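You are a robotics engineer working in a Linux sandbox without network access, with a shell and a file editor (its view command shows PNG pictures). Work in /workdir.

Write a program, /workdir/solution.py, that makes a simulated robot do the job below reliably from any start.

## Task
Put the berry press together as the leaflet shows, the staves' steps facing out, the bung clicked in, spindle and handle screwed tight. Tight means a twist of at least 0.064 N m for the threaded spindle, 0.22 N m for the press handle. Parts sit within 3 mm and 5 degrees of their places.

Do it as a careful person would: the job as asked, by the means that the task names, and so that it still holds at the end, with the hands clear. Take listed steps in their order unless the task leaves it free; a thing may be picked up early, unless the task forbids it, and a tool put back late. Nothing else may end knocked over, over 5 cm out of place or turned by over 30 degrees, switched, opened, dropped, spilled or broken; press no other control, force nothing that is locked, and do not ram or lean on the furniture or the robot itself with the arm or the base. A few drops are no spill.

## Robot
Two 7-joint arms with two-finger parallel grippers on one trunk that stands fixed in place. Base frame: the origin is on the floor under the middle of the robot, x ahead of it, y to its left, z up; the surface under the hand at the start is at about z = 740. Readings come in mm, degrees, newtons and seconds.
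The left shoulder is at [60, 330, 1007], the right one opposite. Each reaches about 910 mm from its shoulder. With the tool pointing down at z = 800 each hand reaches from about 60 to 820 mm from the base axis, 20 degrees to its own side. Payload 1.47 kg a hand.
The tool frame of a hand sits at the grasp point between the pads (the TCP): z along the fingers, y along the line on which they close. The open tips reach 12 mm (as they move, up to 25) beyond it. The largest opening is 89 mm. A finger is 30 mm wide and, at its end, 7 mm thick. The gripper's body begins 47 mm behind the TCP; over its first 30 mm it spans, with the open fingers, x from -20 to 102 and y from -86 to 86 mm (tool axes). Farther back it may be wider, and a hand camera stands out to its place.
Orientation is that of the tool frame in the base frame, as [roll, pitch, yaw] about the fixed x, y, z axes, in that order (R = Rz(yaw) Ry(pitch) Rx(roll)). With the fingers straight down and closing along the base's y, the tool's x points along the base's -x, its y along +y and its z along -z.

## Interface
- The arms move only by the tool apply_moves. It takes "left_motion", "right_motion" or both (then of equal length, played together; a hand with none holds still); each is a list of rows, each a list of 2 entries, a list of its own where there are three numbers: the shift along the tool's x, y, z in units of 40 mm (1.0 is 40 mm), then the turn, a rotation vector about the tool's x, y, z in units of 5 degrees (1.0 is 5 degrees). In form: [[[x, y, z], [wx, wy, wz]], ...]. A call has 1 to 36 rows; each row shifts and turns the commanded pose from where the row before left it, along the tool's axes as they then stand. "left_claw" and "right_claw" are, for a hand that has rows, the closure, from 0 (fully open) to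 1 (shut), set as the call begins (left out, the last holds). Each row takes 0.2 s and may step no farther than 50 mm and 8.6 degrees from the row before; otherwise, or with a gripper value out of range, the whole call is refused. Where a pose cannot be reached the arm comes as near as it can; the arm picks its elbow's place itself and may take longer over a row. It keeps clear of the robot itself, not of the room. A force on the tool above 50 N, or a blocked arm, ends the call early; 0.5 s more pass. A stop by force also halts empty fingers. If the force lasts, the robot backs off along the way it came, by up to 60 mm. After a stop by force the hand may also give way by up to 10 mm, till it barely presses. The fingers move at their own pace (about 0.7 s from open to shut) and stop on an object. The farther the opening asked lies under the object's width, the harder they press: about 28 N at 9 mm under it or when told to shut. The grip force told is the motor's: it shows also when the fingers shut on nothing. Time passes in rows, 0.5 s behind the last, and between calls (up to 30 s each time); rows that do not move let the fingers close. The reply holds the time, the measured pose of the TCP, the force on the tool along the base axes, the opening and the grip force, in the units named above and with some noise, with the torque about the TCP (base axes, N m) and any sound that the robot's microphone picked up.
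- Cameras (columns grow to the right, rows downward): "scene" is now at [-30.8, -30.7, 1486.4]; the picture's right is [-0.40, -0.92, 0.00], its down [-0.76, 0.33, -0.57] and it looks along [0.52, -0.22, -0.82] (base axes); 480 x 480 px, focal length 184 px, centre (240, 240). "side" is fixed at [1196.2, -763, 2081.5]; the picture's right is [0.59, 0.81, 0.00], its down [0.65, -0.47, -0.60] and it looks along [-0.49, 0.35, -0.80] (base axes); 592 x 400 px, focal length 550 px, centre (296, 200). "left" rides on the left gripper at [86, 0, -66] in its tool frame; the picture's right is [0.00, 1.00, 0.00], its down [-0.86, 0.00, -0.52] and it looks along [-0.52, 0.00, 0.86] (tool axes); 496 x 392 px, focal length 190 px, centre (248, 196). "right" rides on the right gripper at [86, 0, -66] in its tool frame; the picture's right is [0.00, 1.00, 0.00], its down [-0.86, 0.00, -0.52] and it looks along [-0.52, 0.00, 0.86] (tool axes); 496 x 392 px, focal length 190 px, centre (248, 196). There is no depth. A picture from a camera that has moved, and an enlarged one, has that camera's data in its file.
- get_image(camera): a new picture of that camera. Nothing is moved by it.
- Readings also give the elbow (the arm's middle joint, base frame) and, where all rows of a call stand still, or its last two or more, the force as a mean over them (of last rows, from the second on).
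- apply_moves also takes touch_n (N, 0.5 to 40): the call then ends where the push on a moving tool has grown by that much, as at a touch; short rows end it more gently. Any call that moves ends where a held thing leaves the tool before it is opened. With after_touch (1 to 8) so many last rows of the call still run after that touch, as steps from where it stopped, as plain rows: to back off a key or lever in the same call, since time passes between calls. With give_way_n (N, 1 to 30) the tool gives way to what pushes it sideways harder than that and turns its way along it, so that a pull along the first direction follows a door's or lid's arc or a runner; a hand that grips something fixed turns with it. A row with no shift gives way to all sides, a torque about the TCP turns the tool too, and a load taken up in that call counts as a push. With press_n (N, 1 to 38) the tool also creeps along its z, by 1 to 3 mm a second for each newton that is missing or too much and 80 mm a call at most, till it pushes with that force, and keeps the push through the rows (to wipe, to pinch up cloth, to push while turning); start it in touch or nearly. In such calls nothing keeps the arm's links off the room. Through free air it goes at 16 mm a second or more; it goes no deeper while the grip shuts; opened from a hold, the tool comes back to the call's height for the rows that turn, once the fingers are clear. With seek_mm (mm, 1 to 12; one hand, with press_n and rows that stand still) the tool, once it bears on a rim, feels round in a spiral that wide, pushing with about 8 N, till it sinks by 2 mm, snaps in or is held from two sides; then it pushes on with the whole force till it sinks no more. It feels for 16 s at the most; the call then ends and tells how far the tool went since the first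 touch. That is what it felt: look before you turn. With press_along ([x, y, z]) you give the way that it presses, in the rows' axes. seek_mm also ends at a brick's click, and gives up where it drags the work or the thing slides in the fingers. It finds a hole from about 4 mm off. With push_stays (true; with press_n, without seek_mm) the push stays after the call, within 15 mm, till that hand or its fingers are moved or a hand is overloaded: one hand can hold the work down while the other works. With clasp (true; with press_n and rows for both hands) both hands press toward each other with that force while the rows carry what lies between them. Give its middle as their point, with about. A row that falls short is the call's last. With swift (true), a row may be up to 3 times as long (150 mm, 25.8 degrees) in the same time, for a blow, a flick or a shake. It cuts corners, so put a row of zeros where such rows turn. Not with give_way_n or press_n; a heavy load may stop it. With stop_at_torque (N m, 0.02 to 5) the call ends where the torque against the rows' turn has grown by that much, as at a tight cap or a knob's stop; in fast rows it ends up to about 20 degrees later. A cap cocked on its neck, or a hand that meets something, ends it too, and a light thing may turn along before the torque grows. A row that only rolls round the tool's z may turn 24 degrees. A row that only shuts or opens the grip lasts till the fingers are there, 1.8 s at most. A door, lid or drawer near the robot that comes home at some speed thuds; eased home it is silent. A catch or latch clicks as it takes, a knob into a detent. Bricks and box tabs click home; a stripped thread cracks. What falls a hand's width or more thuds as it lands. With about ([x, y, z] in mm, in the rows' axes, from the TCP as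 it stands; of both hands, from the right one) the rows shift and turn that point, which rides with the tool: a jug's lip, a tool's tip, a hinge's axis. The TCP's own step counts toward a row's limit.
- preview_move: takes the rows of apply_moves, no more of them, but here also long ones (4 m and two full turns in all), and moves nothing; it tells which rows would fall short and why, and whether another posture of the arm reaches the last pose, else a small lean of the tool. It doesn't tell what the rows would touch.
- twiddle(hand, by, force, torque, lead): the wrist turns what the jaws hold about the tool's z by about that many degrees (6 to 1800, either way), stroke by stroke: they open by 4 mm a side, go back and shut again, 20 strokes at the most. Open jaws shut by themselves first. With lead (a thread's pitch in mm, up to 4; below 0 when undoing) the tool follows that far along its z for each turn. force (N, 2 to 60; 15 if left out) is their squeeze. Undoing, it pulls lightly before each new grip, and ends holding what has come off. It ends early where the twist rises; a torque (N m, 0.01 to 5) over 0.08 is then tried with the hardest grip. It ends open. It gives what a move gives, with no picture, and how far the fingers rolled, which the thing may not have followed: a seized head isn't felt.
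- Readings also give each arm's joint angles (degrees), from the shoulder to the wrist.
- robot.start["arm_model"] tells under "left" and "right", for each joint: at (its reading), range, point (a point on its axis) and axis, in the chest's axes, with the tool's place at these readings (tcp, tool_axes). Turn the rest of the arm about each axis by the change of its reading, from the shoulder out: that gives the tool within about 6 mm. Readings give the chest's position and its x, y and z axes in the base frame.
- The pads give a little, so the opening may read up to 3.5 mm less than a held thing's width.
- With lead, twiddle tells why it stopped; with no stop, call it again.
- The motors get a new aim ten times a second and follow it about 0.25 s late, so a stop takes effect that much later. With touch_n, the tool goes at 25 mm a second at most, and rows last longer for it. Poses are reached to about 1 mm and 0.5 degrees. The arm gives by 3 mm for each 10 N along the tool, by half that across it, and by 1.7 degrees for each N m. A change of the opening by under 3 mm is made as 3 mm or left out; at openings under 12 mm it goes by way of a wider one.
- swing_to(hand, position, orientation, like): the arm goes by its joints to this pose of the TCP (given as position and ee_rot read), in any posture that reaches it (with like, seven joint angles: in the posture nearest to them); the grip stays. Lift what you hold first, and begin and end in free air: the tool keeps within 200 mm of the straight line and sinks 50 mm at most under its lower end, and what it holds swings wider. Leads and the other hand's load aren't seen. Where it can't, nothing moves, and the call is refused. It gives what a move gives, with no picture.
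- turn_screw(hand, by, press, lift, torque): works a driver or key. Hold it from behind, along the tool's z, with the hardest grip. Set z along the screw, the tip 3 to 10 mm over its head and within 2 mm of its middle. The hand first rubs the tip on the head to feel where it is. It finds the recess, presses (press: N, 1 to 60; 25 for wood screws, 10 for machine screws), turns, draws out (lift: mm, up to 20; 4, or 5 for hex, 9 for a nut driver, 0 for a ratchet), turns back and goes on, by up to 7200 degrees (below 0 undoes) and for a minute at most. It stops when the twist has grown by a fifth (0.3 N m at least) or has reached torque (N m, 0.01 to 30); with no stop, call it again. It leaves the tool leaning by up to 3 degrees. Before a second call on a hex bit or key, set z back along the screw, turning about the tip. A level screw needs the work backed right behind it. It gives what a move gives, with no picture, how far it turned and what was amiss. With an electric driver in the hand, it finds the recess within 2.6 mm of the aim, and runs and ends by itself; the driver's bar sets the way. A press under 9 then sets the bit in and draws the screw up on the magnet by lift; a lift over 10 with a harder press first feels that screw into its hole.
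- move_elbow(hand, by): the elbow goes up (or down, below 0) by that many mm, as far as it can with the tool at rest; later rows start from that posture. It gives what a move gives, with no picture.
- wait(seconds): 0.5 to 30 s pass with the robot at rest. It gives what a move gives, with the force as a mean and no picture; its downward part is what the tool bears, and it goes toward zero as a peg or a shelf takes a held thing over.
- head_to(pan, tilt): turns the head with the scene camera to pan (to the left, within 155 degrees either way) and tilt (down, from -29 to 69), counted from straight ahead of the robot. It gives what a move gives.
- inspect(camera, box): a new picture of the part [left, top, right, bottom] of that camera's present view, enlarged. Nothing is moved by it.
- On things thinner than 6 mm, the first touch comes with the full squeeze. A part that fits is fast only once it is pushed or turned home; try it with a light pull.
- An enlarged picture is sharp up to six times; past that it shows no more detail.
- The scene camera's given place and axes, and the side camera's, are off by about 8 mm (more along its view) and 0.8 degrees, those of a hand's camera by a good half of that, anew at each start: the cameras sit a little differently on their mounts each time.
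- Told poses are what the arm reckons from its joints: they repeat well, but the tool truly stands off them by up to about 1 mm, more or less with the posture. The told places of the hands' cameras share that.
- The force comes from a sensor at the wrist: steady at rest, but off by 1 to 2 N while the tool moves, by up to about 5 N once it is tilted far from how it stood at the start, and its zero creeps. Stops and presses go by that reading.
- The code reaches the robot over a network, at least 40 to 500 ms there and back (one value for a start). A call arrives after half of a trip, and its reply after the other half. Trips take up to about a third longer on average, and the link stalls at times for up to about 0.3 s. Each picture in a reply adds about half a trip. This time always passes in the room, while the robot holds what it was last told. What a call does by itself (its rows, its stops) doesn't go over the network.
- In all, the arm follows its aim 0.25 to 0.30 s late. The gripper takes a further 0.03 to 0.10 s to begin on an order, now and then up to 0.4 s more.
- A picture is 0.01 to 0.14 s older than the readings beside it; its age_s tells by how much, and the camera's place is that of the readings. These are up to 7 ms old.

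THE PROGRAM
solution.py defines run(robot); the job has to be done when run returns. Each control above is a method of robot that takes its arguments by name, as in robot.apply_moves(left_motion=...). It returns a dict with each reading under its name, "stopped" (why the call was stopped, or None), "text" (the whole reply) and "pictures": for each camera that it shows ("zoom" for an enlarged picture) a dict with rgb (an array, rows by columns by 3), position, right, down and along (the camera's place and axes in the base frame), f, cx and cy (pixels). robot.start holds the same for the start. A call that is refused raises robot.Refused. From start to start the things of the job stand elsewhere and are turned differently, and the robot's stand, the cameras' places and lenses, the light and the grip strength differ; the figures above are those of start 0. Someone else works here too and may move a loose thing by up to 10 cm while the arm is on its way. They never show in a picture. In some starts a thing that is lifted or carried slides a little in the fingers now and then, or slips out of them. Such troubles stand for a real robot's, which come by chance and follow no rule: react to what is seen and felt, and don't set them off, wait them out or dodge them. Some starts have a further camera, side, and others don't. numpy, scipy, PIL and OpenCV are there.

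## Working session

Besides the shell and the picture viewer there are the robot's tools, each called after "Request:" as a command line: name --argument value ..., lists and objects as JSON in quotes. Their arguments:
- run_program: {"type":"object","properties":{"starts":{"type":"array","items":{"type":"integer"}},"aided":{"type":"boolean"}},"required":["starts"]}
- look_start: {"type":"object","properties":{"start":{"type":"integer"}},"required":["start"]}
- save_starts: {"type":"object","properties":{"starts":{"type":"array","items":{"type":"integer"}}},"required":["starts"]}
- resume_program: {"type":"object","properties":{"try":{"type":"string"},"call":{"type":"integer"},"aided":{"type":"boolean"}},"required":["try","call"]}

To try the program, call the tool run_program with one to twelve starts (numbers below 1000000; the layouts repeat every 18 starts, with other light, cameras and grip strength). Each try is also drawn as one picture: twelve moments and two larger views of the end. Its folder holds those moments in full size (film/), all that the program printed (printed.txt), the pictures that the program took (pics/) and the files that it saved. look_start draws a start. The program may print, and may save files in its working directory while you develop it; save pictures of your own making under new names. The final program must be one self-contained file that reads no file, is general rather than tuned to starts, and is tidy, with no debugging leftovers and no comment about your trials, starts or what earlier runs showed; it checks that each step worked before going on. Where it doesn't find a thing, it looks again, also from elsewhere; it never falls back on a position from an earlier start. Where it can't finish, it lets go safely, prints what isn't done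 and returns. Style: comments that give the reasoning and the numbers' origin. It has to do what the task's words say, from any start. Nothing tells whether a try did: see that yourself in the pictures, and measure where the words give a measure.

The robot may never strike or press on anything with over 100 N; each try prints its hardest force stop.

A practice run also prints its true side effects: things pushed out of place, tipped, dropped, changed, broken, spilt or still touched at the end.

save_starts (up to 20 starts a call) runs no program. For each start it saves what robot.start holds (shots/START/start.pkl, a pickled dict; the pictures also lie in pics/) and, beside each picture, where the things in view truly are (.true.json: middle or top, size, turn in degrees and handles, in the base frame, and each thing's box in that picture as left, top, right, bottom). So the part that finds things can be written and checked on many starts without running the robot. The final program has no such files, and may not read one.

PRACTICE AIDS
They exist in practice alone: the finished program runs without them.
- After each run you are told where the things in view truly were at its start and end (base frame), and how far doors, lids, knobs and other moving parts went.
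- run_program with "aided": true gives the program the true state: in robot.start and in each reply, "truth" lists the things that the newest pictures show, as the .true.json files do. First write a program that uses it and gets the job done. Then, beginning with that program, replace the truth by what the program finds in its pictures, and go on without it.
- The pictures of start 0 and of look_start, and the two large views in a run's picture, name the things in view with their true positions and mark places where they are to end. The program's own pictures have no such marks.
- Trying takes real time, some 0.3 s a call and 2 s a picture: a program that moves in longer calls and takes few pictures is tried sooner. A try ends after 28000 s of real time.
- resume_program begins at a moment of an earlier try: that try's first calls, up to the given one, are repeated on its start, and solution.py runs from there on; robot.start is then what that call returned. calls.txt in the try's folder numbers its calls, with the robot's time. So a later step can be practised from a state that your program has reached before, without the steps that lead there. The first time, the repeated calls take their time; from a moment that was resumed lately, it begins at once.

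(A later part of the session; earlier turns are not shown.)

```bash
cd /workdir && cat src/d_vision.py
```

```text
# -------------------------------------------------------------------------------- vision

class Picture:
    """A hand camera's picture, with where it was taken from."""

    def __init__(self, arm, data):
        self.arm = arm
        self.told = np.eye(4)
        self.told[:3] = np.c_[data['right'], data['down'], data['along'], data['position']]
        # Arrays count from the first pixel's middle, the camera's data from its corner.
        self.lens = np.array([[data['f'], 0, data['cx'] - 0.5],
                              [0, data['f'], data['cy'] - 0.5], [0, 0, 1]])
        # The root evens out the grain and gives edges in the shade their due.
        self.image = cv2.GaussianBlur(16 * np.sqrt(data['rgb'].astype(np.float32) + 4),
                                      (0, 0), 0.8)
        self.grain = float(np.median(np.linalg.norm(np.diff(self.image, axis=1), axis=2)))
        self.mask = np.ones(self.image.shape[:2], np.uint8)
        tool = self.told @ inverse(CAMERA)
        self.mask = self.covered(carry(tool, box_corners(low - 1, high + 1) * (1, side, 1))
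                                 for low, high in gripper_boxes(arm.opening)[:6]
                                 for side in (1, -1))

    @property
    def camera(self):
        return self.told @ self.arm.mount

    def project(self, points):
        """Pixel coordinates and depths."""
        rays = carry(inverse(self.camera), points) @ self.lens.T
        return rays[:, :2] / np.maximum(rays[:, 2:], 1.0), rays[:, 2]

    def covered(self, bodies):
        """The mask of usable pixels, less those of some convex bodies given by their corners."""
        mask = self.mask.copy()
        for corners in bodies:
            pixels, depths = self.project(corners)
            if depths.min() > 1:
                outline = cv2.convexHull(np.clip(pixels, -3e4, 3e4).astype(np.int32))
                cv2.fillConvexPoly(mask, outline, 0)
        return cv2.erode(mask, np.ones((5, 5), np.uint8), borderValue=0)

    def without(self, things):
        """The mask of the pixels that show neither the hand nor any of the things."""
        return self.covered(carry(thing.pose, corners) for thing in things
                            for corners, _ in thing.kind.shape.solids)

    def shows(self, points, others=()):
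        """For each point, whether it is in the open view and not behind one of `others`."""
        pixels, depths = self.project(points)
        height, width = self.mask.shape
        u, v = np.round(np.clip(pixels, 0, (width - 1, height - 1))).astype(int).T
        seen = (depths > 20) & (self.mask[v, u] > 0)
        eye = self.camera[:3, 3]
        for other in others:
            rays, toward = points - eye, other.middle - eye
            nearest = np.clip(rays @ toward / (rays ** 2).sum(1), 0, 1)[:, None] * rays
            near = seen & (np.linalg.norm(nearest - toward, axis=1) < other.kind.radius)
            if near.any():
                into = inverse(other.pose)
                seen[near] = ~other.kind.shape.hides(carry(into, points[near]), carry(into, eye))
        return seen

    def sample(self, pixels):
        pixels = pixels.astype(np.float32)
        return cv2.remap(self.image, pixels[..., 0], pixels[..., 1], cv2.INTER_CUBIC,
                         borderMode=cv2.BORDER_REPLICATE)

    def colours(self, points):
        """The logarithms of red, green and blue at these points."""
        return 2 * np.log(self.sample(self.project(points)[0][None])[0].clip(1) / 16)


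class Trace:
    """The visible model edges of some things, laid over one picture."""

    def __init__(self, picture, group, others):
        self.picture = picture
        eye = picture.camera[:3, 3]
        points, tangents = [], []
        for thing in group:
            p, t = thing.kind.shape.edges(carry(inverse(thing.pose), eye))
            points.append(carry(thing.pose, p))
            tangents.append(t @ thing.pose[:3, :3].T)
        points, tangents = np.vstack(points), np.vstack(tangents)
        blockers = group + [other for other in others if other not in group]
        seen = picture.shows(points, blockers)
        self.points, self.tangents = points[seen], tangents[seen]

    def profiles(self, motion, reach):
        """With the things moved by `motion`, the contrast across each edge point for offsets
        of up to `reach` pixels, in half pixels; also the points, and the pixels by which each
        moves across its edge per mm along x, y and z."""
        points = carry(motion, self.points)
        pixels, _ = self.picture.project(points)
        along = self.picture.project(points + 0.1 * self.tangents @ motion[:3, :3].T)[0] - pixels
        along /= np.linalg.norm(along, axis=1, keepdims=True).clip(1e-9)
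        across = along[:, ::-1] * (1, -1)
        rates = np.stack([((self.picture.project(points + 0.1 * axis)[0] - pixels)
                           * across).sum(1) / 0.1 for axis in np.eye(3)], 1)
        offsets = np.arange(-2 * reach - 1, 2 * reach + 2) / 2
        line = pixels[:, None] + offsets[:, None] * across[:, None]
        values = sum(self.picture.sample(line + k * along[:, None]) for k in (-2, 0, 2)) / 3
        contrast = np.linalg.norm(values[:, 2:] - values[:, :-2], axis=2)
        return contrast, points, rates

    def clarity(self, contrast):
        """Contrast on a scale from 0 (grain) to 1 (a sure edge)."""
        return contrast ** 2 / (contrast ** 2 + (1.5 + 1.5 * self.picture.grain) ** 2)


def twist_rates(points, rates, frame):
    """Pixels per mm and per degree, for shifts along and turns about the axes of `frame`."""
    torque = np.cross(points - frame[:3, 3], rates) * np.pi / 180
    return np.hstack([rates @ frame[:3, :3], torque @ frame[:3, :3]])


def twisted(frame, twist):
    """The motion that shifts and turns along the axes of `frame`."""
    return frame @ shift(*twist[:3]) @ turn(*twist[3:]) @ inverse(frame)


def vote(traces, frame, spread):
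    """Of some thousand motions within +-`spread`, the one that lays most edges on contrast.
    Also returns the spread that is left, or None once that is down to a few pixels."""
    twists = np.random.default_rng(0).uniform(-1, 1, (4000, 6)) * spread
    twists[0] = 0
    grid = 2 / len(twists) ** (1 / np.count_nonzero(spread))    # their spacing, in spreads
    score, all_rates = 0, []
    for trace in traces:
        _, points, rates = trace.profiles(STILL, 1)
        rates = twist_rates(points, rates, frame)
        all_rates.append(rates)
        extent = np.median(np.linalg.norm(rates * spread, axis=1))
        reach = int(min(2 * extent + 4, 120))
        clarity = trace.clarity(trace.profiles(STILL, reach)[0]).astype(np.float32)
        # Peaks count, not busy areas; they are widened so that the samples cannot miss them.
        width = max(2.0, grid * extent)
        clarity = (cv2.GaussianBlur(clarity, (0, 1), width)
                   - 0.7 * cv2.GaussianBlur(clarity, (0, 1), 3 * width))
        some = np.arange(0, len(points), len(points) // 400 + 1)
        columns = np.round(2 * (twists @ rates[some].T + reach)).clip(0, 4 * reach).astype(int)
        score = score + clarity[some, columns].mean(1) * len(points)
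    # A freedom that moves the edges little, such as depth, is narrowed down less.
    leverage = np.sqrt((np.vstack(all_rates) ** 2).mean(0)) + 1e-9
    pixels = 0.35 * (leverage * spread).max()
    left = np.minimum(spread, pixels / leverage) if pixels > 2 else None
    return twisted(frame, twists[np.argmax(score)]), left


def matches(trace, motion, reach):
    """For each edge point the offset to the picture's edge nearest to it, and its weight."""
    contrast, points, rates = trace.profiles(motion, reach)
    offsets = np.arange(-2 * reach + 1, 2 * reach) / 2
    before, middle, after = contrast[:, :-2], contrast[:, 1:-1], contrast[:, 2:]
    peaks = middle * (middle >= before) * (middle > after)
    best = (np.arange(len(points)), (peaks * np.exp(-1.4 * (offsets / reach) ** 2)).argmax(1))
    bend = np.minimum(before[best] - 2 * middle[best] + after[best], -1e-6)
    found = offsets[best[1]] + np.clip((before[best] - after[best]) / bend / 4, -0.25, 0.25)
    return found, trace.clarity(peaks[best]), points, rates


def fit(group, pictures, others, spread, frame=None, mount_spread=None, search=True):
    """Move the things of `group` together so that their edges fit the pictures.

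    `spread` is how far off they may be along and about the axes of `frame` (by default the
    room's axes, at the first thing). With `mount_spread` the camera's mount is fitted too.
    Returns the share of the edges that the pictures bear out."""
    if frame is None:
        frame = shift(*group[0].middle)
    spread = np.array(spread, float)

    def traces():
        return [t for t in (Trace(p, group, others) for p in pictures) if len(t.points) > 8]

    def apply(motion):
        for thing, pose in [(thing, motion @ thing.pose) for thing in group]:
            thing.pose = pose

    found, left = traces(), spread if search else None
    while found and left is not None:
        motion, left = vote(found, frame, left)
        apply(motion)
        found = traces()
    motion = STILL
    if not found:
        return 0.0
    spreads = np.r_[spread, np.zeros(6) if mount_spread is None else mount_spread]
    so_far = np.zeros(12)
    for reach in (5, 4, 3, 2, 2):
        offsets, weights, rates = [], [], []
        for trace in found:
            offset, weight, points, rate = matches(trace, motion, reach)
            offsets.append(offset)
            weights.append(weight)
            rates.append(np.hstack([twist_rates(points, rate, frame),
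                                    -twist_rates(points, rate, trace.picture.camera)]))
        offsets, weights = np.concatenate(offsets), np.concatenate(weights)
        rates, step = np.vstack(rates) * spreads, np.zeros(12)
        for _ in range(4):          # least squares, with stray matches weighted down
            trust = weights / (1 + ((offsets - rates @ step) / (reach / 3)) ** 2)
            stiffness = 4.0         # how hard each freedom is drawn to where it began
            step = np.linalg.solve(rates.T * trust @ rates + stiffness * np.eye(12),
                                   rates.T * trust @ offsets - stiffness * so_far)
        so_far += step
        step = step * spreads
        motion = twisted(frame, step[:6]) @ motion
        if mount_spread is not None:
            arm = pictures[0].arm
            arm.mount = arm.mount @ shift(*step[6:9]) @ turn(*step[9:])
    apply(motion)
    return support(group, pictures, others)


def support(group, pictures, others):
    """The share of the visible model edges that lie on an edge of the pictures."""
    votes = [np.zeros(10)]          # so that a few chance matches do not make a high share
    for picture in pictures:
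        trace = Trace(picture, group, others)
        if len(trace.points):
            offset, weight, _, rates = matches(trace, STILL, 4)
            allowed = 0.8 + 0.3 * np.linalg.norm(rates, axis=1)     # a pixel, and 0.3 mm
            votes.append(weight * np.exp(-0.5 * (offset / allowed) ** 2))
    return float(np.concatenate(votes).mean())


def median_colour(points, pictures, blockers):
    """The colour at the points that are in view, over the table's, as logarithms."""
    colours = []
    for picture in pictures:
        seen = picture.shows(points, blockers)
        if seen.any():
            colours.append(picture.colours(points[seen]) - picture.arm.table_colour)
    return np.median(np.vstack(colours), 0) if colours else np.zeros(3)


def colour_doubt(thing, pictures, others):
    """What to take off the support if the thing's colour, against that of the table 15 mm
    around it, is not its kind's. Glare changes colours a lot, so the bounds are wide."""
    skin = thing.skin()
    outline = skin[ConvexHull(skin[:, :2]).vertices]
    around = np.vstack([outline + s * (np.roll(outline, 1, 0) - outline) for s in (0, 0.3, 0.6)])
    outward = around[:, :2] - thing.middle[:2]
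    around[:, :2] += 15 * outward / np.linalg.norm(outward, axis=1, keepdims=True)
    around[:, 2] = TABLE
    blockers = [thing] + thing.riders + list(others)
    colour = (median_colour(skin[::len(skin) // 600 + 1], pictures, blockers)
              - median_colour(around, pictures, blockers))
    expected = thing.kind.colour
    misfit = ((colour.mean(), colour[2] - colour[0]) - expected) / (0.1 + 0.35 * abs(expected))
    return min(0.04 * misfit @ misfit, 0.3)


class TopView:
    """Pictures laid flat on planes over a part of the table, to search them for a shape."""
    CELL = 2.0

    def __init__(self, pictures, low, high, known=()):
        self.pictures, self.low = pictures, np.array(low, float)
        self.size = tuple(((high - self.low) / self.CELL).astype(int) + 1)
        self.masks = [picture.without(known) for picture in pictures]
        self.images = []
        for picture in pictures:    # smoothed down to the cells' size
            per_cell = picture.lens[0, 0] * self.CELL / (picture.camera[2, 3] - TABLE)
            self.images.append(cv2.GaussianBlur(picture.image, (0, 0), max(0.3 * per_cell, 0.1)))
        self.layers = {}

    def place(self, row, column, yaw):
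        return shift(*self.low + self.CELL * np.array([column, row]), TABLE) @ turn(z=yaw)

    def flattened(self, height):
        """Each picture as it falls on the plane at that height, and where it does."""
        plane = np.array([[self.CELL, 0, self.low[0]], [0, self.CELL, self.low[1]],
                          [0, 0, TABLE + height], [0, 0, 1]])
        flags = cv2.WARP_INVERSE_MAP | cv2.INTER_LINEAR
        for picture, image, mask in zip(self.pictures, self.images, self.masks):
            warp = picture.lens @ (inverse(picture.camera) @ plane)[:3]
            valid = cv2.warpPerspective(mask, warp, self.size, flags=flags)
            yield (cv2.warpPerspective(image, warp, self.size, flags=flags),
                   cv2.erode(valid, np.ones((3, 3), np.uint8)).astype(np.float32))

    def colours(self):
        """The table's plane, as logarithms over the table's colour; 0 where it is unseen."""
        total, count = 0, 1e-3
        for picture, (flat, valid) in zip(self.pictures, self.flattened(0)):
            colours = 2 * np.log(flat.clip(1) / 16) - picture.arm.table_colour
            total, count = total + colours * valid[..., None], count + valid[..., None]
        return total / count

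    def layer(self, height):
        """Edge directions in the plane at that height, as (cos, sin) of twice their angle."""
        if height not in self.layers:
            total, count = 0, 0.3
            for flat, valid in self.flattened(height):
                dx, dy = (cv2.Sobel(flat, -1, k, 1 - k, scale=1 / 8) for k in (1, 0))
                xx, yy, xy = (np.einsum('ijk,ijk->ij', a, b)
                              for a, b in ((dx, dx), (dy, dy), (dx, dy)))
                total = total + np.stack([xx - yy, 2 * xy]) * (valid / (xx + yy + 25))
                count = count + valid
            self.layers[height] = [cv2.GaussianBlur(f, (0, 0), 0.8) for f in total / count]
        return self.layers[height]

    def table_edges(self, inside):
        """The table's corners: around the point `inside`, the nearest lines along which it
        gets darker by a sixth. The robot stands square to the table."""
        brightness, corners = self.colours().mean(2), []
        for profiles, low, start in zip((brightness, brightness.T), self.low, inside):
            rise = np.median(profiles[:, 6:] - profiles[:, :-6], axis=0)
            places = low + self.CELL * (np.arange(len(rise)) + 3)
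            corners.append((max(places[(rise > 0.17) & (places < start)], default=places[0]),
                            min(places[(rise < -0.17) & (places > start)], default=places[-1])))
        return np.transpose(corners)

    def leaflet(self):
        """The pose of the leaflet's lower edge, and how well it shows, up to 1.

        Its print would mislead the edge search, but its paper is plain to see: the ratio of
        blue to red is some 40 % above the wood's."""
        colours = self.colours()
        paper = np.clip((colours[..., 2] - colours[..., 0] - 0.1) / 0.2, 0, 1).astype(np.float32)
        cells = self.CELL * np.mgrid[-130:131, -130:131]
        best = (0, None)
        for yaw in np.arange(-60, 61, 1.5):
            back, along = np.tensordot(turn(z=-yaw)[:2, :2], cells[::-1], 1)
            behind = (abs(back - 12) < 12) & (abs(along) < 212)
            around = (abs(back) < 24) & (abs(along) < 250) & ~behind
            kernel = ((1.0 * behind - around) / behind.sum()).astype(np.float32)
            score = cv2.filter2D(paper, -1, kernel, borderType=cv2.BORDER_CONSTANT)
            if score.max() > best[0]:
                best = score.max(), self.place(*np.unravel_index(score.argmax(), score.shape), yaw)
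        return best

    def candidates(self, shapes, yaws, number):
        """The best places for the level edges of `shapes`, a list of (shape, pose on the
        table at the origin). Returns poses to multiply those by, best first."""
        eye = np.array([0, 0, 3000.0])
        points, tangents = [], []
        for shape, pose in shapes:
            p, t = shape.edges(carry(inverse(pose), eye))
            seen = ~shape.hides(p, carry(inverse(pose), eye))
            points.append(carry(pose, p[seen]))
            tangents.append(t[seen] @ pose[:3, :3].T)
        points, tangents = np.vstack(points), np.vstack(tangents)
        level = (abs(tangents[:, 2]) < 0.3) & (points[:, 2] > 0.5)
        points, tangents = points[level], tangents[level]
        heights = np.round(points[:, 2] / 4) * 4
        half = int(np.linalg.norm(points[:, :2], axis=1).max() / self.CELL) + 2
        scores = []
        for yaw in yaws:
            cells = np.round(carry(turn(z=yaw), points) / self.CELL).astype(int) + half
            angle = 2 * (np.arctan2(tangents[:, 1], tangents[:, 0]) + np.radians(yaw + 90))
            score = 0
            for height in np.unique(heights):
                here = heights == height
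                for field, wave in zip(self.layer(height), (np.cos, np.sin)):
                    kernel = np.zeros((2 * half + 1,) * 2, np.float32)
                    np.add.at(kernel, (cells[here, 1], cells[here, 0]), wave(angle[here]))
                    score = score + cv2.filter2D(field, -1, kernel,
                                                 borderType=cv2.BORDER_CONSTANT)
            scores.append(score)
        best, which = np.max(scores, 0), np.argmax(scores, 0)
        poses = []
        for _ in range(number):
            row, column = np.unravel_index(best.argmax(), best.shape)
            poses.append(self.place(row, column, yaws[which[row, column]]))
            cv2.circle(best, (int(column), int(row)), 7, -np.inf, -1)
        return poses


def on_table(xy, degrees):
    """How far off a thing that rests on the table may be: it can only slide and spin."""
    return xy, xy, 0, 0, 0, degrees


def sharpest(pictures, points, number):
    """The pictures that show most of the points, and largest."""
    points = points[::len(points) // 200 + 1]
    scores = [(picture.shows(points) * picture.lens[0, 0]
               / picture.project(points)[1].clip(20)).sum() for picture in pictures]
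    return [pictures[k] for k in np.argsort(scores)[::-1][:number] if scores[k] > 0]


def choose_lookalike(thing, pictures, others, slack=3):
    """Try the turns after which the thing looks nearly the same, and keep the best."""
    start, results = thing.pose, []
    # The base turns about its axis: the spout puts its middle off that.
    pivot = start if thing.kind is BASE else shift(*thing.middle)
    for angle in (0, *thing.kind.lookalikes):
        thing.pose = pivot @ turn(z=angle) @ inverse(pivot) @ start
        score = fit([thing] + thing.riders, pictures, others, on_table(slack, 3), search=slack > 1)
        results.append((score - 0.03 * bool(angle), thing.pose))    # a tie changes nothing
    trace('lookalike', thing.kind.name, [float(round(r[0], 2)) for r in results])  # DEV
    score, thing.pose = max(results, key=lambda result: result[0])
    return score


def search(thing, view, known, height_slack=0):
    """Move the thing, with what stands in it, to its likeliest place on the table in a
    TopView. Returns how well the pictures bear that out."""
    kind, group, results = thing.kind, [thing] + thing.riders, []
    large = kind.radius > 100
    step = int(np.clip(200 / kind.radius, 2, 12))           # 3.5 mm at its far end
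    for rest in kind.rests:
        span = 36 if kind is BASE else 360 // kind.fold if rest is STILL else 360
        yaws = [0] if kind.fold == ROUND and rest is STILL else np.arange(0, span, step)
        shapes = [(kind.shape, rest)] + [(rider.kind.shape, rider.local) for rider in thing.riders]
        for pose in view.candidates(shapes, yaws, (3 if large else 5) + len(thing.decoys)):
            thing.pose = pose @ rest
            if any(np.linalg.norm(thing.middle - decoy) < 8 for decoy in thing.decoys):
                continue
            pictures = sharpest(view.pictures, thing.skin(), 6 if large else 4)
            score = fit(group, pictures, known, (4, 4, height_slack, 0, 0, step))
            results.append((score - colour_doubt(thing, pictures, known), thing.pose))
    score, thing.pose = max(results, key=lambda result: result[0])
    if thing.kind.fold == 1 or thing.pose[2, 2] < 0.5:
        choose_lookalike(thing, sharpest(view.pictures, thing.skin(), 4), known)
    return score


class Heap:
    """Pictures of one place from several sides, to search it for a part that has fallen there
    and may lean on other things or lie on top of them."""
    CELL, REACH, DIRECTIONS = 3.0, 32, 8    # the search reaches 32 cells from the middle

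    def __init__(self, pictures, middle, known):
        self.pictures, self.known, self.middle = pictures, known, np.r_[middle[:2], TABLE]
        self.half = 2 * self.REACH          # the map of heights is wider by the largest part
        skin = np.vstack([thing.skin() for thing in known]) - self.middle
        cells = np.round(skin[:, :2] / self.CELL).astype(int) + self.half
        inside = ((cells >= 0) & (cells <= 2 * self.half)).all(1)
        heights = np.zeros((2 * self.half + 1,) * 2, np.float32)
        np.maximum.at(heights, tuple(cells[inside].T), skin[inside, 2])
        self.ground = cv2.morphologyEx(heights, cv2.MORPH_CLOSE, np.ones((3, 3), np.uint8))
        self.heights = sliding_window_view(self.ground, (2 * self.REACH + 1,) * 2)
        self.edges = [self.edge_maps(picture) for picture in pictures]

    def edge_maps(self, picture):
        """For each direction, how clearly an edge runs that way near each pixel."""
        dx, dy = (cv2.Sobel(picture.image, -1, k, 1 - k, scale=1 / 8) for k in (1, 0))
        xx, yy, xy = (np.einsum('ijk,ijk->ij', a, b) for a, b in ((dx, dx), (dy, dy), (dx, dy)))
        weight = picture.mask / (xx + yy + (1.5 + picture.grain) ** 2)
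        blur = 0.6 * self.CELL * picture.lens[0, 0] / picture.project([self.middle])[1][0]
        cos, sin = (cv2.GaussianBlur(f * weight, (0, 0), blur) for f in (yy - xx, -2 * xy))
        angles = 2 * np.pi * np.arange(self.DIRECTIONS) / self.DIRECTIONS
        maps = np.array([cos * np.cos(a) + sin * np.sin(a) for a in angles], np.float32)
        maps[:, (0, -1)] = 0
        return maps

    @staticmethod
    def attitudes(kind):
        """Turns about the part's middle, so close together that it is never 4 mm from one."""
        count = int(4 * np.pi * (min(kind.radius, 60) / 8) ** 2)
        girth = np.linalg.norm(kind.shape.skin[:, :2], axis=1).max()
        spins = 1 if kind.fold == ROUND else int(2 * np.pi * min(girth, 45) / 8 / kind.fold) + 1
        for k in range(count):      # a sunflower's spiral spreads them evenly
            lean = np.degrees(np.arccos(1 - 2 * k / (count - 1)))
            for spin in np.arange(spins) * 360 / kind.fold / spins:
                yield turn(z=137.508 * k) @ turn(y=lean) @ turn(z=spin) @ shift(*-kind.middle)

    def best_place(self, kind, attitude):
        """Let the part down on to the heap everywhere. Returns its best score and pose."""
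        skin = carry(attitude, kind.shape.skin[::len(kind.shape.skin) // 150 + 1])
        i, j = np.round(skin[:, :2].T / self.CELL).astype(int) + self.half - self.REACH
        z = (self.heights[i, j] - skin[:, 2, None, None].astype(np.float32)).max(0)
        x, y = self.CELL * np.mgrid[-self.REACH:self.REACH + 1, -self.REACH:self.REACH + 1]
        places = self.middle + np.c_[x.ravel(), y.ravel(), z.ravel()]
        pose, score = shift(*places[len(places) // 2]) @ attitude, 0
        for picture, maps in zip(self.pictures, self.edges):
            eye = carry(inverse(pose), picture.camera[:3, 3])
            points, tangents = kind.shape.edges(eye)
            some = np.linspace(0, len(points) - 1, 48).astype(int)
            some = some[~kind.shape.hides(points[some], eye)]
            ends = [picture.project(carry(pose, points[some] + s * tangents[some]))[0]
                    for s in (0, 1)]
            angles = np.arctan2(*(ends[1] - ends[0]).T[::-1])
            layers = np.round(angles / np.pi * self.DIRECTIONS) % self.DIRECTIONS
            camera = picture.lens @ inverse(picture.camera)[:3]
            u, v, w = ((camera[:, :3] @ carry(attitude, points[some]).T).astype(np.float32)[..., None]
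                       + (camera[:, :3] @ places.T + camera[:, 3:]).astype(np.float32)[:, None])
            height, width = maps.shape[1:]
            v = (v / w).clip(0, height - 1) + (height * layers[:, None]).astype(np.float32)
            score = score + cv2.remap(maps.reshape(-1, width), u / w, v, cv2.INTER_NEAREST).mean(0)
        return score.max(), shift(*places[score.argmax()]) @ attitude

    def candidates(self, kind, number):
        """The likeliest poses that differ from one another."""
        found = sorted((self.best_place(kind, attitude) for attitude in self.attitudes(kind)),
                       key=lambda place: -place[0])
        poses = []
        for _, pose in found:
            if len(poses) < number and all(gap(pose, other)[0] > 10 or gap(pose, other)[1] > 25
                                           for other in poses):
                poses.append(pose)
        return poses

    def clearance(self, thing):
        """How far the thing hangs over the heap; below 0, how far it would have to rise."""
        skin = thing.skin() - self.middle
        cells = (np.round(skin[:, :2] / self.CELL).astype(int) + self.half).clip(0, 2 * self.half)
        return (skin[:, 2] - self.ground[tuple(cells.T)]).min()


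def refit(group, pictures, others, near, far, frame=None):
    """Fit within the spread `near`. If that is not convincing search within `far`, and take
    the result only if it is clearly better, as a wide search can lock on to the background."""
    score = fit(group, pictures, others, near, frame)
    if score < 0.7:
        first = [thing.pose for thing in group]
        wide = fit(group, pictures, others, far, frame)
        if wide > score + 0.08:
            return wide
        for thing, pose in zip(group, first):
            thing.pose = pose
    return score


def correct_depth(thing, picture, point, axis, error):
    """One camera tells directions ten times better than distances. So where the thing is known
    to lie `error` mm less far along `axis` than it was fitted, move it along the line of sight
    through `point`, which leaves that point where the picture shows it."""
    ray = point - picture.camera[:3, 3]
    thing.pose = shift(*-error * ray / (ray @ axis)) @ thing.pose
```

```bash
cd /workdir && cat src/e_plan.py
```

```text
# ------------------------------------------------------------------------------ planning

# Hands and loads travel this far over the table: above the spindle in its holder (118 mm),
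# the tallest loose thing, wherever someone may have put it.
CRUISE = 135.0
# Room kept around each of gripper_boxes. The fingers get little because there is little:
# a pad passes the neighbouring staves by 1.8 mm.
MARGINS = np.array([0.5, 0.5, 1, 0, 0, 1, 8, 8, 8, 12])
WRIST_RADIUS = 85.0
# Costs are in rough units of risk: 3 for a grip that leans by 15 degrees, 2 for a tight spot.
RELAY_COST = 8.0
ANY_TURN = [turn(z=360 * k / ROUND) for k in range(ROUND)]


# How a part is screwed on. The fingertips hold it `hold` mm over its underside, where it is
# `width` wide. `torque` is well over what the task calls tight and well under what strips the
# thread. Its underside ends at the height `home` in the base, its top `top` mm above that.
Thread = namedtuple('Thread', 'hold width pitch torque home top')


class Seat:
    """A part's place in the press."""

    def __init__(self, name, kind, pose, entry, push=6.0, lean=8.0, drop=0.0, thread=None):
        """`pose` is where the hand lets go, in the base's frame. `entry` is how far above that
        the part meets the rim that guides it, `push` the force to get it down from there,
        `lean` how far the hand may lean, and `drop` how far the part sinks once let go."""
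        self.name, self.kind, self.pose, self.thread = name, kind, pose, thread
        self.entry, self.push, self.lean, self.drop = entry, push, lean, drop


class Stance:
    """Where a hand is when it holds a part in one place, and how hard that is."""

    def __init__(self, arm, grip, tool, rise, cost, seat=None):
        self.arm, self.grip, self.tool, self.cost, self.seat = arm, grip, tool, cost, seat
        self.hover = raised(tool, rise)
        self.part_pose = tool @ inverse(grip.tool)


def box_distances(boxes, *coordinates):
    """From each box (low corner, high corner) to the nearest of the points; 500 at the most."""
    squares = sum(np.maximum(np.maximum(low - values, values - high), 0) ** 2
                  for (low, high), values in zip(np.float32(boxes).T[..., None], coordinates))
    return np.sqrt(squares.min(1, initial=500 ** 2))


class Planner:
    """Finds grips, places and ways for one part among the other things."""

    def __init__(self, things, area, part=None):
        self.part, self.area = part, area
        others = [thing for thing in things if thing is not part]
        nothing = [np.zeros((0, 3))]
        self.points = np.vstack(nothing + [thing.skin() for thing in others])
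        self.columns = np.ascontiguousarray(self.points.T, np.float32)  # far faster to work on
        self.underfoot = np.vstack(nothing + [thing.skin() for thing in others
                                              if thing.kind is not LEAFLET])

    def spare(self, arm, tool, opening, load=None):
        """The room that the hand has beyond its margins; below 0 it would touch something.
        `load` holds the points of what it carries, in the tool frame."""
        boxes, into = gripper_boxes(opening), inverse(tool).astype(np.float32)
        x, y, z = into[:3, :3] @ self.columns + into[:3, 3:]
        wrist = carry(into, arm.wrist(tool) + arm.shoulder)
        room = box_distances([(wrist, wrist)], x, y, z)[0] - WRIST_RADIUS
        if load is not None:
            room = min(room, box_distances([(load.min(0), load.max(0))], x, y, z)[0],
                       carry(tool, load)[:, 2].min() - TABLE)
        near = (abs(x - 30) < 120) & (abs(y) < 115)
        distances = box_distances(boxes, x[near], abs(y[near]), z[near])
        up = tool[2, :3] * (1, -np.sign(tool[2, 1]), 1)
        heights = tool[2, 3] + (boxes * up).min(1).sum(1) - TABLE
        # The table's height is known well, so coming near it is no cause for worry.
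        # Fingertips may seem to dip into it by 3 mm, as they get there by touch.
        heights[0] += 3
        heights = np.where(heights < MARGINS, heights, heights + 20)
        return min(room, (np.minimum(distances, heights) - MARGINS).min())

    def rise(self, pose):
        """How far the part has to be lifted from there to travel freely."""
        skin = carry(pose, self.part.kind.shape.skin)
        near = np.linalg.norm(self.underfoot[:, :2] - skin.mean(0)[:2], axis=1)
        top = self.underfoot[near < self.part.kind.radius + 50, 2].max(initial=0)
        return max(max(top + 20, TABLE + CRUISE) - skin[:, 2].min(), 30)

    def stance(self, arm, grip, pose, rise, seat=None, turns=None):
        """The best stance with that grip on the part at `pose`, or None. The grip is tried
        in the given `turns` about the part's axis, else in those that make no difference."""
        threaded = seat and seat.thread
        options = []
        for symmetry in ANY_TURN if threaded else turns or self.part.kind.symmetries:
            tool = pose @ symmetry @ grip.tool
            if -tool[2, 2] < np.cos(np.radians(seat.lean if seat else 62)):
                continue
            if abs(tool[2, 1]) > 0.4 or arm.failed_at(tool):
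                continue
            # Starting a thread takes more than half a turn of the wrist in one go.
            yaw = arm.split(tool)[1]
            if threaded and yaw < 240:
                continue
            cost = arm.strain(tool) + arm.strain(raised(tool, rise)) + abs(yaw - 180) / 200
            if cost < np.inf:
                options.append((cost + grip.cost, tool))
        best = None
        for cost, tool in sorted(options, key=lambda option: option[0]):
            if best and cost >= best.cost:
                break
            spare = min(self.spare(arm, raised(tool, up), grip.loose) for up in (0, 30))
            cost += 12 / (2 + np.clip(spare, 0, 10)) - 1
            if spare > 0 and (not best or cost < best.cost):
                best = Stance(arm, grip, tool, rise, cost, seat)
        return best

    def stances(self, holds, pose, seat=None):
        """For each (arm, grip) that can hold the part at `pose`, its best stance."""
        rise = self.rise(pose)
        found = {hold: self.stance(*hold, pose, rise, seat) for hold in holds}
        return {hold: stance for hold, stance in found.items() if stance}

    def free_spots(self, goal):
        """Bare places on the table, the roomiest and nearest to the way to `goal` first."""
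        (x0, y0), (x1, y1) = self.area
        border = max(self.part.kind.radius, 50)
        spots = np.mgrid[x0 + border:x1 - border:20, y0 + border:y1 - border:20].reshape(2, -1).T
        room = cKDTree(self.points[:, :2]).query(spots)[0] - self.part.kind.radius
        detour = sum(np.linalg.norm(spots - end[:2, 3], axis=1) for end in (self.part.pose, goal))
        chosen = []
        for k in np.argsort(detour - 6 * room.clip(max=70)):
            if room[k] > 0 and all(np.linalg.norm(spots[k] - spot) > 55 for spot in chosen):
                chosen.append(spots[k])
        return chosen[:30]

    def relays(self, holds, onward, goal, rests, thorough=False):
        """For each of `holds`, the best stance in which to set the part down so that one of
        the holds in `onward` can take it on. Both map holds to what they cost besides."""
        best, floor = {}, min(onward.values(), default=0)
        takers = sorted(onward, key=onward.get)
        for rank, spot in enumerate(self.free_spots(goal)):
            for rest in rests:
                span = 360 / self.part.kind.fold if rest is STILL else 360
                for yaw in np.arange(0, span, 30):
                    pose = shift(*spot, TABLE) @ turn(z=yaw) @ rest
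                    rise = self.rise(pose)
                    taker = next(filter(None, (self.stance(*hold, pose, rise)
                                               for hold in takers)), None)
                    if not taker:
                        continue
                    extra = taker.cost + onward[taker.arm, taker.grip] + rank / 10
                    found = self.stances(holds, pose)
                    for hold, stance in found.items():
                        stance.cost += extra + RELAY_COST
                        if hold not in best or stance.cost < best[hold].cost:
                            best[hold] = stance
            # The longer the search has gone on, the less choosy it is.
            cheapest = min((stance.cost for stance in best.values()), default=np.inf)
            if cheapest < RELAY_COST + floor + rank / 2 + 2 and not thorough:
                break
        return best

    def route(self, holds, all_holds, seat, goal):
        """The best first leg toward the seat, whose pose is `goal`: one of `holds` (mapped to
        their costs), in the stance where it lets go. Up to two stops on the table are tried.
        Only the right hand works at the press."""
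        def total(stance):
            return stance.cost + holds[stance.arm, stance.grip]

        def costs(stances):
            return {hold: stance.cost for hold, stance in stances.items()}

        def at_seat(some):
            return self.stances([hold for hold in some if hold[0].side == 'right'], goal, seat)

        rests = self.part.kind.rests
        legs = list(at_seat(holds).values())
        if min(map(total, legs), default=np.inf) > RELAY_COST + 3:
            last = costs(at_seat(all_holds))
            legs += self.relays(holds, last, goal, rests[:1]).values()
            if not legs:
                before_last = costs(self.relays(all_holds, last, goal, rests[:1], thorough=True))
                legs += self.relays(holds, before_last, goal, rests).values()
        return min(legs, key=total, default=None)

    def way(self, arm, goal):
        """The stops of a trip to `goal`: up, across and down, as low as is safe."""
        load = carry(arm.load.local, arm.load.kind.shape.skin) if arm.load else None

        def within_reach(pose):
            inward = shift(*-15 * turn(z=arm.azimuth(pose))[:3, 0])
            for _ in range(15):
                if np.linalg.norm(arm.wrist(pose)) > LONGEST_STRETCH:
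                    pose = inward @ pose
            return pose

        ends = arm.tool, goal
        wanted = min(15, *(self.spare(arm, end, arm.opening, load) - 1 for end in ends))
        ways = []
        for extra in (0, 30, 60, 100, 150, 200):
            top = max(end[2, 3] for end in ends) + extra
            stops = [within_reach(raised(end, top - end[2, 3])) for end in ends] + [goal]
            spare = min(self.spare(arm, pose, arm.opening, load) for pose in arm.track(stops, 25))
            if spare >= wanted:
                return stops
            ways.append((spare, stops))
        return max(ways, key=lambda way: way[0])[1]
```

```bash
cd /workdir && sed -n 1,400p src/f_job.py
```

```text
# ----------------------------------------------------------------------------------- job

AREA = (200, -900), (920, 480)      # where on the table the arms could reach anything
# True fits get a support of 0.5 to 0.9. Chance ones get 0.3, the best of a wide search 0.5.
SEEN, SURE = 0.42, 0.55

# The leaflet's steps, in its order. The spout points along the base's x.
SEATS = [
    Seat('the bung', BUNG, shift(83, 0, 22.3), entry=2),
    Seat('the plate', PLATE, shift(z=20) @ turn(z=90), entry=30),
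    Seat('the spindle', SPINDLE, shift(z=48.5), entry=1.5, drop=0.7,
         thread=Thread(hold=88, width=11.5, pitch=1.25, torque=0.11, home=41.5, top=113)),
    *(Seat(f'stave {k + 1}', STAVE, turn(z=18 + 36 * k) @ shift(54, 0, 20), entry=19.5, lean=35)
      for k in range(10)),
    # The hoop sits snugly: the last 21 mm take about 6 N.
    Seat('the hoop', HOOP, shift(z=99.5) @ turn(z=90), entry=25, push=14),
    # This one is let go 3.5 mm over the plate, where the palm is about to meet the spindle.
    Seat('the lower block', BLOCK, shift(z=57.5), entry=97, drop=3.5),
    Seat('the upper block', BLOCK, shift(z=88) @ turn(z=90), entry=66.5),
    Seat('the washer', WASHER, shift(z=122), entry=32.5),
    Seat('the handle', HANDLE, shift(z=152.8), entry=1.7, drop=2.1,
         thread=Thread(hold=23, width=28, pitch=3.83, torque=0.30, home=133.2, top=26)),
]
# Where to aim when a part keeps standing on the rim of its seat. The tightest seats, those of
# the staves, catch within 1 mm, so no place inside the outer ring is farther from an aim.
PECKS = [radius * turn(z=angle)[:2, 0] for radius, count in ((0, 1), (1.4, 6), (2.8, 10))
         for angle in np.arange(count) * 360 / count]
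PAUSE = [[[0, 0, 0], [0, 0, 0]]] * 4        # rows that stand still, for a push to build up


def trace(*a): np.set_printoptions(suppress=True); print('   ', *[np.round(x, 2) if isinstance(x, (float, np.ndarray, tuple)) else x for x in a], flush=True)  # DEV
def truths(job, name): return [x for x in job.right.reply.get('truth') or [] if name in x['name']]  # DEV


class Job:
    def __init__(self, robot):
        self.robot = robot
        self.right, self.left = Arm(robot, 'right'), Arm(robot, 'left')
        self.base, self.leaflet = Thing(BASE), Thing(LEAFLET)
        rack, holder = Thing(RACK), Thing(HOLDER)
        # Large and plain things come first: once found they are masked out for the rest.
        self.inventory = [rack, holder] + [Thing(kind) for kind in (
            HOOP, HANDLE, BLOCK, BLOCK, PLATE, WASHER, STAND, BUNG)]
        self.inventory += [Thing(SPINDLE, HOLDER_SLOT, holder)]
        self.inventory += [Thing(STAVE, slot, rack) for slot in RACK_SLOTS]
        self.things = []            # those whose places are known
        self.area = AREA
        self.surveys = 0
        self.bearings = False       # whether the right camera is calibrated and the table known
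        self.part = None            # the part that is being worked on

    # --- getting about

    def planner(self, part=None):
        return Planner(self.things, self.area, part)

    def travel(self, arm, goal, *onward):
        """Go to `goal` through free air, with the other arm out of the way, in a posture that
        also reaches the poses `onward`."""
        other = self.left if arm is self.right else self.right
        if gap(other.tool, other.parking)[0] > 60:
            self.park(other)
        arm.lift_elbow()
        way = self.planner(arm.load).way(arm, goal)
        if not arm.reaches(*way, *onward):
            trace('no preview', arm.side, arm.reply[arm.side + '_joint angles'])  # DEV
            self.park(arm)
            way = self.planner(arm.load).way(arm, goal)
        self.fly(arm, way)

    def fly(self, arm, way):
        stopped = arm.move(*way)
        self.check_hold(arm)
        if stopped:
            raise Setback(f'the {arm.side} hand was stopped on its way')
        distance, angle = gap(arm.tool, way[-1])
        if distance > 4 or angle > 3: trace('short', distance, angle, arm.reply[arm.side + '_joint angles'], re.findall(r'.*reach.*', arm.reply['text']))  # DEV
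        if 4 < distance < 30 and angle < 10:    # a row that fell short has shifted the rest
            arm.move(way[-1])

    def park(self, arm):
        self.fly(arm, self.planner(arm.load).way(arm, arm.parking))
        arm.unwind()
        self.check_hold(arm)

    def approach(self, stance):
        self.travel(stance.arm, stance.hover, stance.tool)
        self.check_arrival(stance.arm, stance.hover, stance)

    @staticmethod
    def check_arrival(arm, pose, stance):
        distance, angle = gap(arm.tool, pose)
        if distance > 4 or angle > 3:
            arm.failures.append(stance.tool)
            raise Awkward(f'the {arm.side} arm fell short of its aim')

    def withdraw(self, arm):
        """Straight up, slowly at first, until the hand and its load are over all around."""
        points = self.planner(arm.load).underfoot
        near = np.linalg.norm(points[:, :2] - arm.tool[:2, 3], axis=1) < 110
        lowest = min([arm.tool[2, 3] - 28] + [part.skin()[:, 2].min() for part in arm.riders])
        rise = points[near, 2].max(initial=TABLE + 60) + 10 - lowest
        if rise > 0:
            start = arm.tool
            arm.move(raised(start, min(rise, 30)), step=8)
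            if rise > 30:
                arm.move(raised(start, rise), step=25)

    # --- finding things

    def learn_table_colour(self, arm, picture):
        """Colours are judged against the table's, which cancels the light and the camera."""
        x, y = np.mgrid[350:680:10, -700:350:10].reshape(2, -1)
        points = np.c_[x, y, np.full(x.size, TABLE)]
        arm.table_colour = np.median(picture.colours(points[picture.shows(points)]), 0)

    def find_base(self):
        """The base is found first, with the camera as it is, to calibrate the camera on it."""
        arm = self.right
        for y in (-250, 0, -500, -120, -380):
            self.travel(arm, tool_pose((440, y, HIGH), 180, 20))
            picture = arm.picture()
            self.learn_table_colour(arm, picture)
            if search(self.base, TopView([picture], *AREA), [], height_slack=25) > SEEN:
                self.base.pose = raised(self.base.pose, TABLE - self.base.pose[2, 3])
                self.things = [self.base]
                return
        raise Setback('the base is not in sight')

    def calibrate(self, arm):
        """Find how the camera truly sits on the hand, from views of the base. The right
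        camera finds the base's place along with that; the left takes it as known."""
        base, group = self.base, [self.base] + self.base.riders
        known, pictures, places = base.pose, [], []
        for distance, yaw, tilt in ((330, 215, 31), (215, 270, 0), (195, 180, 8), (245, 140, 31),
                                    (215, 80, 0), (260, 175, 40), (290, 120, 45), (290, 240, 45)):
            pose = arm.aim(carry(known, (0, 0, 30)), distance, yaw + arm.azimuth(known), tilt)
            if (len(pictures) == 5 or arm.strain(pose) > 5
                    or self.planner().spare(arm, pose, arm.opening) < 15):
                continue
            self.travel(arm, pose)
            if arm.table_colour is None:
                self.learn_table_colour(arm, arm.picture())
            picture = arm.close_up([base], 35)
            # The mount may be off by 15 mm, and so may the first sight of the base.
            score = fit(group, [picture], self.things, (24, 24, 24, 0, 0, 5))
            trace('view', score, base.pose[:3, 3])  # DEV
            if score > SEEN:
                pictures.append(picture)
                places.append(base.pose[:3, 3] - known[:3, 3])
            base.pose = known
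        if len(pictures) < (3 if arm is self.right else 1):
            raise Setback(f'the {arm.side} camera did not get a clear view of the base')
        # Each view shows the base off by its own error, less the camera's shift on its mount.
        free = float(arm is self.right)
        rates = np.vstack([np.c_[free * np.eye(3), -p.camera[:3, :3]] for p in pictures])
        errors = np.linalg.lstsq(rates, np.concatenate(places), rcond=None)[0]
        base.pose, arm.mount = shift(*errors[:3]) @ known, arm.mount @ shift(*errors[3:])
        for _ in range(2):
            self.adjust_mount(pictures, free)
        if free:
            choose_lookalike(base, pictures, self.things, 1)
        arm.calibrated = True
        return pictures

    def adjust_mount(self, pictures, free=1.0):
        score = fit([self.base] + self.base.riders, pictures, self.things, free * np.array((3, 3, 3, 0, 0, 2)),
            mount_spread=(3, 3, 3, 1, 1, 1), search=False)
        trace('mount', score, self.base.pose[:3, 3], pictures[0].arm.mount[:3, 3], rotation_vector(pictures[0].arm.mount))  # DEV

    def overview(self):
        """Pictures of the whole table, each time from other places than the last."""
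        x, y, yaw = ((450, 0, 180), (400, 70, 150), (480, -70, 205))[self.surveys % 3]
        stops = [y - 560, y - 250, y + 60]
        self.surveys += 1
        pictures = []
        for y in sorted(stops, reverse=self.right.tool[1, 3] > stops[1]):
            self.travel(self.right, tool_pose((x, y, HIGH), yaw, 28))
            pictures += self.right.quarters()
        return pictures

    def take_stock(self, pictures):
        """Check where everything is, since any loose thing may have been moved."""
        base, known = self.base, self.things
        self.things = [base] + base.riders

        def confirm(thing):
            return fit([thing] + thing.riders, sharpest(pictures, thing.skin(), 4), known,
                       on_table(3, 2))

        exact = base.pose
        if confirm(base) > SURE or search(base, TopView(pictures, *self.area), []) < SURE:
            base.pose = exact
        score, pose = TopView(pictures, *self.area).leaflet()
        if score > 0.3:             # it shows with 0.6 to 0.9
            self.leaflet.pose = pose
        if score > 0.3 or self.leaflet in known:
            self.things.append(self.leaflet)
        self.things += self.left.riders + self.right.riders
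        doubtful, fallen = {}, {}

        def accept(thing, results):
            score, thing.pose = max(results, key=lambda result: result[0])
            trace('find', thing.kind.name, [float(round(r[0], 2)) for r in results], thing.middle, thing.pose[:3, 2], thing.pose[:3, 0])  # DEV
            if score > SEEN - 0.05:
                self.things += [thing] + thing.riders

        for thing in [thing for thing in self.inventory if not thing.host]:
            score = confirm(thing) if thing in known else 0
            if score > SURE:
                self.things += [thing] + thing.riders
            else:
                doubtful[thing] = score, thing.pose
        for thing, where_it_was in doubtful.items():
            found = self.find_on_table(thing, pictures)
            if thing.lost_at is not None and found[0] < SURE + 0.1:
                fallen[thing] = found
            else:
                accept(thing, [where_it_was, found])
        # These come last, as the hand has to go down among the other things to look for them.
        for thing, found in fallen.items():
            accept(thing, [found] + self.find_fallen(thing))

    def find_on_table(self, thing, pictures):
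        return search(thing, TopView(pictures, *self.area, self.things), self.things), thing.pose

    def find_fallen(self, part):
        """Look closely around where the part went missing. Returns (support, pose) for the
        bare table, for the seats where it has been, and for any other way of lying there."""
        pictures = self.look_around(part)
        if len(pictures) < 2:
            return []
        results, heap = [self.find_on_table(part, pictures)], Heap(pictures, part.lost_at, self.things)

        def judge(pose, spread, handicap):
            part.pose = pose
            score = fit([part], pictures, self.things, spread)
            if not any(np.linalg.norm(part.middle - decoy) < 8 for decoy in part.decoys):
                return [(score - colour_doubt(part, pictures, self.things) - handicap, part.pose)]
            return []

        for host, pose in part.haunts:
            for height in (0, 8, 16):   # it may have stuck on its way in
                results += judge(raised(host.pose @ pose, height), (3, 3, 4, 4, 4, 4), 0.02)
        # With all six freedoms chance fits get better too, hence the handicap.
        fallen = sum((judge(pose, (4, 4, 4, 6, 6, 6), 0.05) for pose in heap.candidates(part.kind, 30)), [])
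        for score, part.pose in sorted(fallen, key=lambda result: -result[0])[:3]:
            clearance = heap.clearance(part)
            trace('fallen', score, part.middle, part.pose[:3, 2], clearance)  # DEV
            results.append((score, raised(part.pose, -clearance * (abs(clearance) < 3))))
        return results

    def look_around(self, part):
        """Close pictures, from up to five sides, of where the part went missing."""
        point = np.r_[part.lost_at[:2], TABLE + 50]
        arm = min((arm for arm in (self.right, self.left) if arm.calibrated),
                  key=lambda arm: np.linalg.norm(point - arm.shoulder))
        if arm.load:
            return []
        part.pose, pictures = shift(*point - part.kind.middle), []
        for yaw, tilt in ((90, 0), (180, 31), (180, 0), (180, 60), (270, 0), (240, 60), (120, 60)):
            poses = [arm.aim(point, distance, yaw + arm.azimuth(part.pose), tilt)
                     for distance in (320, 390, 460)]
            poses = [pose for pose in poses if arm.strain(pose) < 5
                     and self.planner().spare(arm, pose, arm.opening) > 15]
            if poses and len(pictures) < 5:
                self.travel(arm, poses[0])
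                pictures.append(arm.close_up([part], 80))
        return pictures

    def get_bearings(self):
        for arm in self.left, self.right:
            arm.move(raised(arm.tool, HIGH - arm.tool[2, 3]), opening=FULL_OPENING)
        for arm in self.left, self.right:
            self.park(arm)
        self.find_base()
        close = self.calibrate(self.right)
        wide = self.overview()
        # Only where the base lies off the picture's middle does the camera's roll show.
        for _ in range(2):
            self.adjust_mount(close + wide)
        self.base.pose = raised(self.base.pose, TABLE - self.base.pose[2, 3])
        self.area = TopView(wide, *AREA).table_edges(self.base.pose[:2, 3])
        self.take_stock(wide)
        self.bearings = True
        return True

    def next_part(self, kind):
        """The loose part of that kind that is nearest to the right arm. One that is hemmed
        in waits for its neighbours to go."""
        parts = [thing for thing in self.things
                 if thing.kind is kind and thing.host is not self.base]
        if not parts:
            raise Setback(f'no loose {kind.name} is in sight')
        return min(parts, key=lambda part: (part.snags,
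                                            np.linalg.norm(part.middle - self.right.shoulder)))

    def take_out(self, part, pose, arm=None):
        """The part leaves its rack, holder or seat, which is noted as a place to look for it."""
        if isinstance(part.host, Thing):
            part.haunts = [haunt for haunt in part.haunts if haunt[0] is not part.host]
            part.haunts.append((part.host, part.local))
        part.put(pose, arm)

    def lose(self, part):
        """The part is not where it was thought to be."""
        self.take_out(part, part.pose)
        self.things.remove(part)
        if part.lost_at is None:
            part.lost_at = part.middle

    # --- taking and leaving

    def check_hold(self, arm):
        if arm.load and arm.opening < 0.4 * arm.grasp:
            part = arm.load
            trace('lost', arm.opening, arm.tool[:3, 3], arm.reply['text'][-300:])  # DEV
            self.lose(part)
            raise Setback(f'the {part.kind.name} has slipped out of the fingers')

    def all_holds(self, part):
        return [(arm, grip) for arm in (self.right, self.left) for grip in part.kind.grips]

    def first_leg(self, part, holds, seat):
        leg = self.planner(part).route(holds, self.all_holds(part), seat,
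                                       self.base.pose @ seat.pose)
        if not leg:
            if not isinstance(part.host, Arm):
                part.snags, self.part = part.snags + 1, None
            raise Setback(f'there is no way to get the {part.kind.name} to its seat')
        return leg

    def pick(self, part, seat):
        """Take the part in the grip that leads on best toward its seat."""
        stances = self.planner(part).stances(self.all_holds(part), part.pose)
        leg = self.first_leg(part, {hold: stance.cost for hold, stance in stances.items()}, seat)
        arm, grip = leg.arm, leg.grip
        stance = stances[arm, grip]
        trace('pick', part.kind.name, part.middle, arm.side, 'grip', part.kind.grips.index(grip), 'cost', stance.cost, leg.cost, 'direct' if leg.seat else leg.tool[:3, 3], 'yaw', *arm.split(stance.tool))  # DEV
        if not arm.calibrated:
            self.calibrate(arm)
        self.approach(stance)

        before = part.pose
        self.sight(arm, part)
        if gap(part.pose, before)[0] > 6 or gap(part.pose, before)[1] > 10:
            raise Awkward(f'the {part.kind.name} lies otherwise than it seemed')

        tool = part.pose @ inverse(before) @ stance.tool
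        planner = self.planner(part)
        opening = next((opening for opening in (grip.wide, (grip.wide + grip.loose) / 2)
                        if planner.spare(arm, tool, opening) > 3), grip.loose)
        arm.move(raised(tool, arm.tool[2, 3] - tool[2, 3]), opening=opening)
        self.descend(arm, tool, stance)
        arm.settle(tool)
        arm.jaws(0)
        trace('gripped', arm.opening, arm.force, gap(arm.tool, tool))  # DEV
        if abs(arm.opening + 1 - grip.width) > 3.5:         # the pads give by up to 3.5 mm
            arm.jaws(opening)
            self.lose(part)
            raise Setback(f'the fingers did not get the {part.kind.name}')
        self.take_out(part, arm.tool @ inverse(grip.tool), arm)
        arm.grip, arm.grasp = grip, arm.opening
        part.lost_at, part.decoys = None, []
        self.see_taken(arm)
        arm.move(raised(tool, 30), step=8)
        self.check_hold(arm)
        arm.move(raised(tool, stance.hover[2, 3] - stance.tool[2, 3]))
        self.check_hold(arm)

    def sight(self, arm, part):
        """Locate the part from just above it."""
        before, picture = part.pose, arm.close_up([part], 25)
        upright = before[2, 2] > 0.5
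        spin = 0 if upright and part.kind.fold == ROUND else 1
        # From above a lean is hard to see, so it is allowed for only where nothing else fits.
        free = 0 if abs(part.skin()[:, 2].min() - TABLE) < 1 else 1
        score = refit([part], [picture], self.things, (4, 4, 0, 0, 0, 4 * spin),
                      (20, 20, 0, 4 * free, 4 * free, 20 * spin))
        trace('sight', score, part.pose[:3, 3] - before[:3, 3], gap(part.pose, before)[1])  # DEV
        if part.kind is STAVE or not upright:
            score = choose_lookalike(part, [picture], self.things, 2)
        if score < SEEN:
            part.pose = before
            part.decoys.append(part.middle)
            self.lose(part)
            raise Setback(f'the {part.kind.name} is not where it was')

    def descend(self, arm, pose, stance):
        """Down to `pose` through what should be free air, stopping at any touch."""
        for _ in range(2):          # the force reads 1 to 2 N off while the tool moves
            arm.feel(pose, 3.0, step=5)
            self.check_hold(arm)
            if not arm.reply['stopped'] or gap(arm.tool, pose)[0] < 2:
                return self.check_arrival(arm, pose, stance)
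            trace('touch', arm.tool[:3, 3] - pose[:3, 3], arm.force)  # DEV
            arm.move(raised(arm.tool, 4))
        if not stance.seat:
            arm.failures.append(stance.tool)
```

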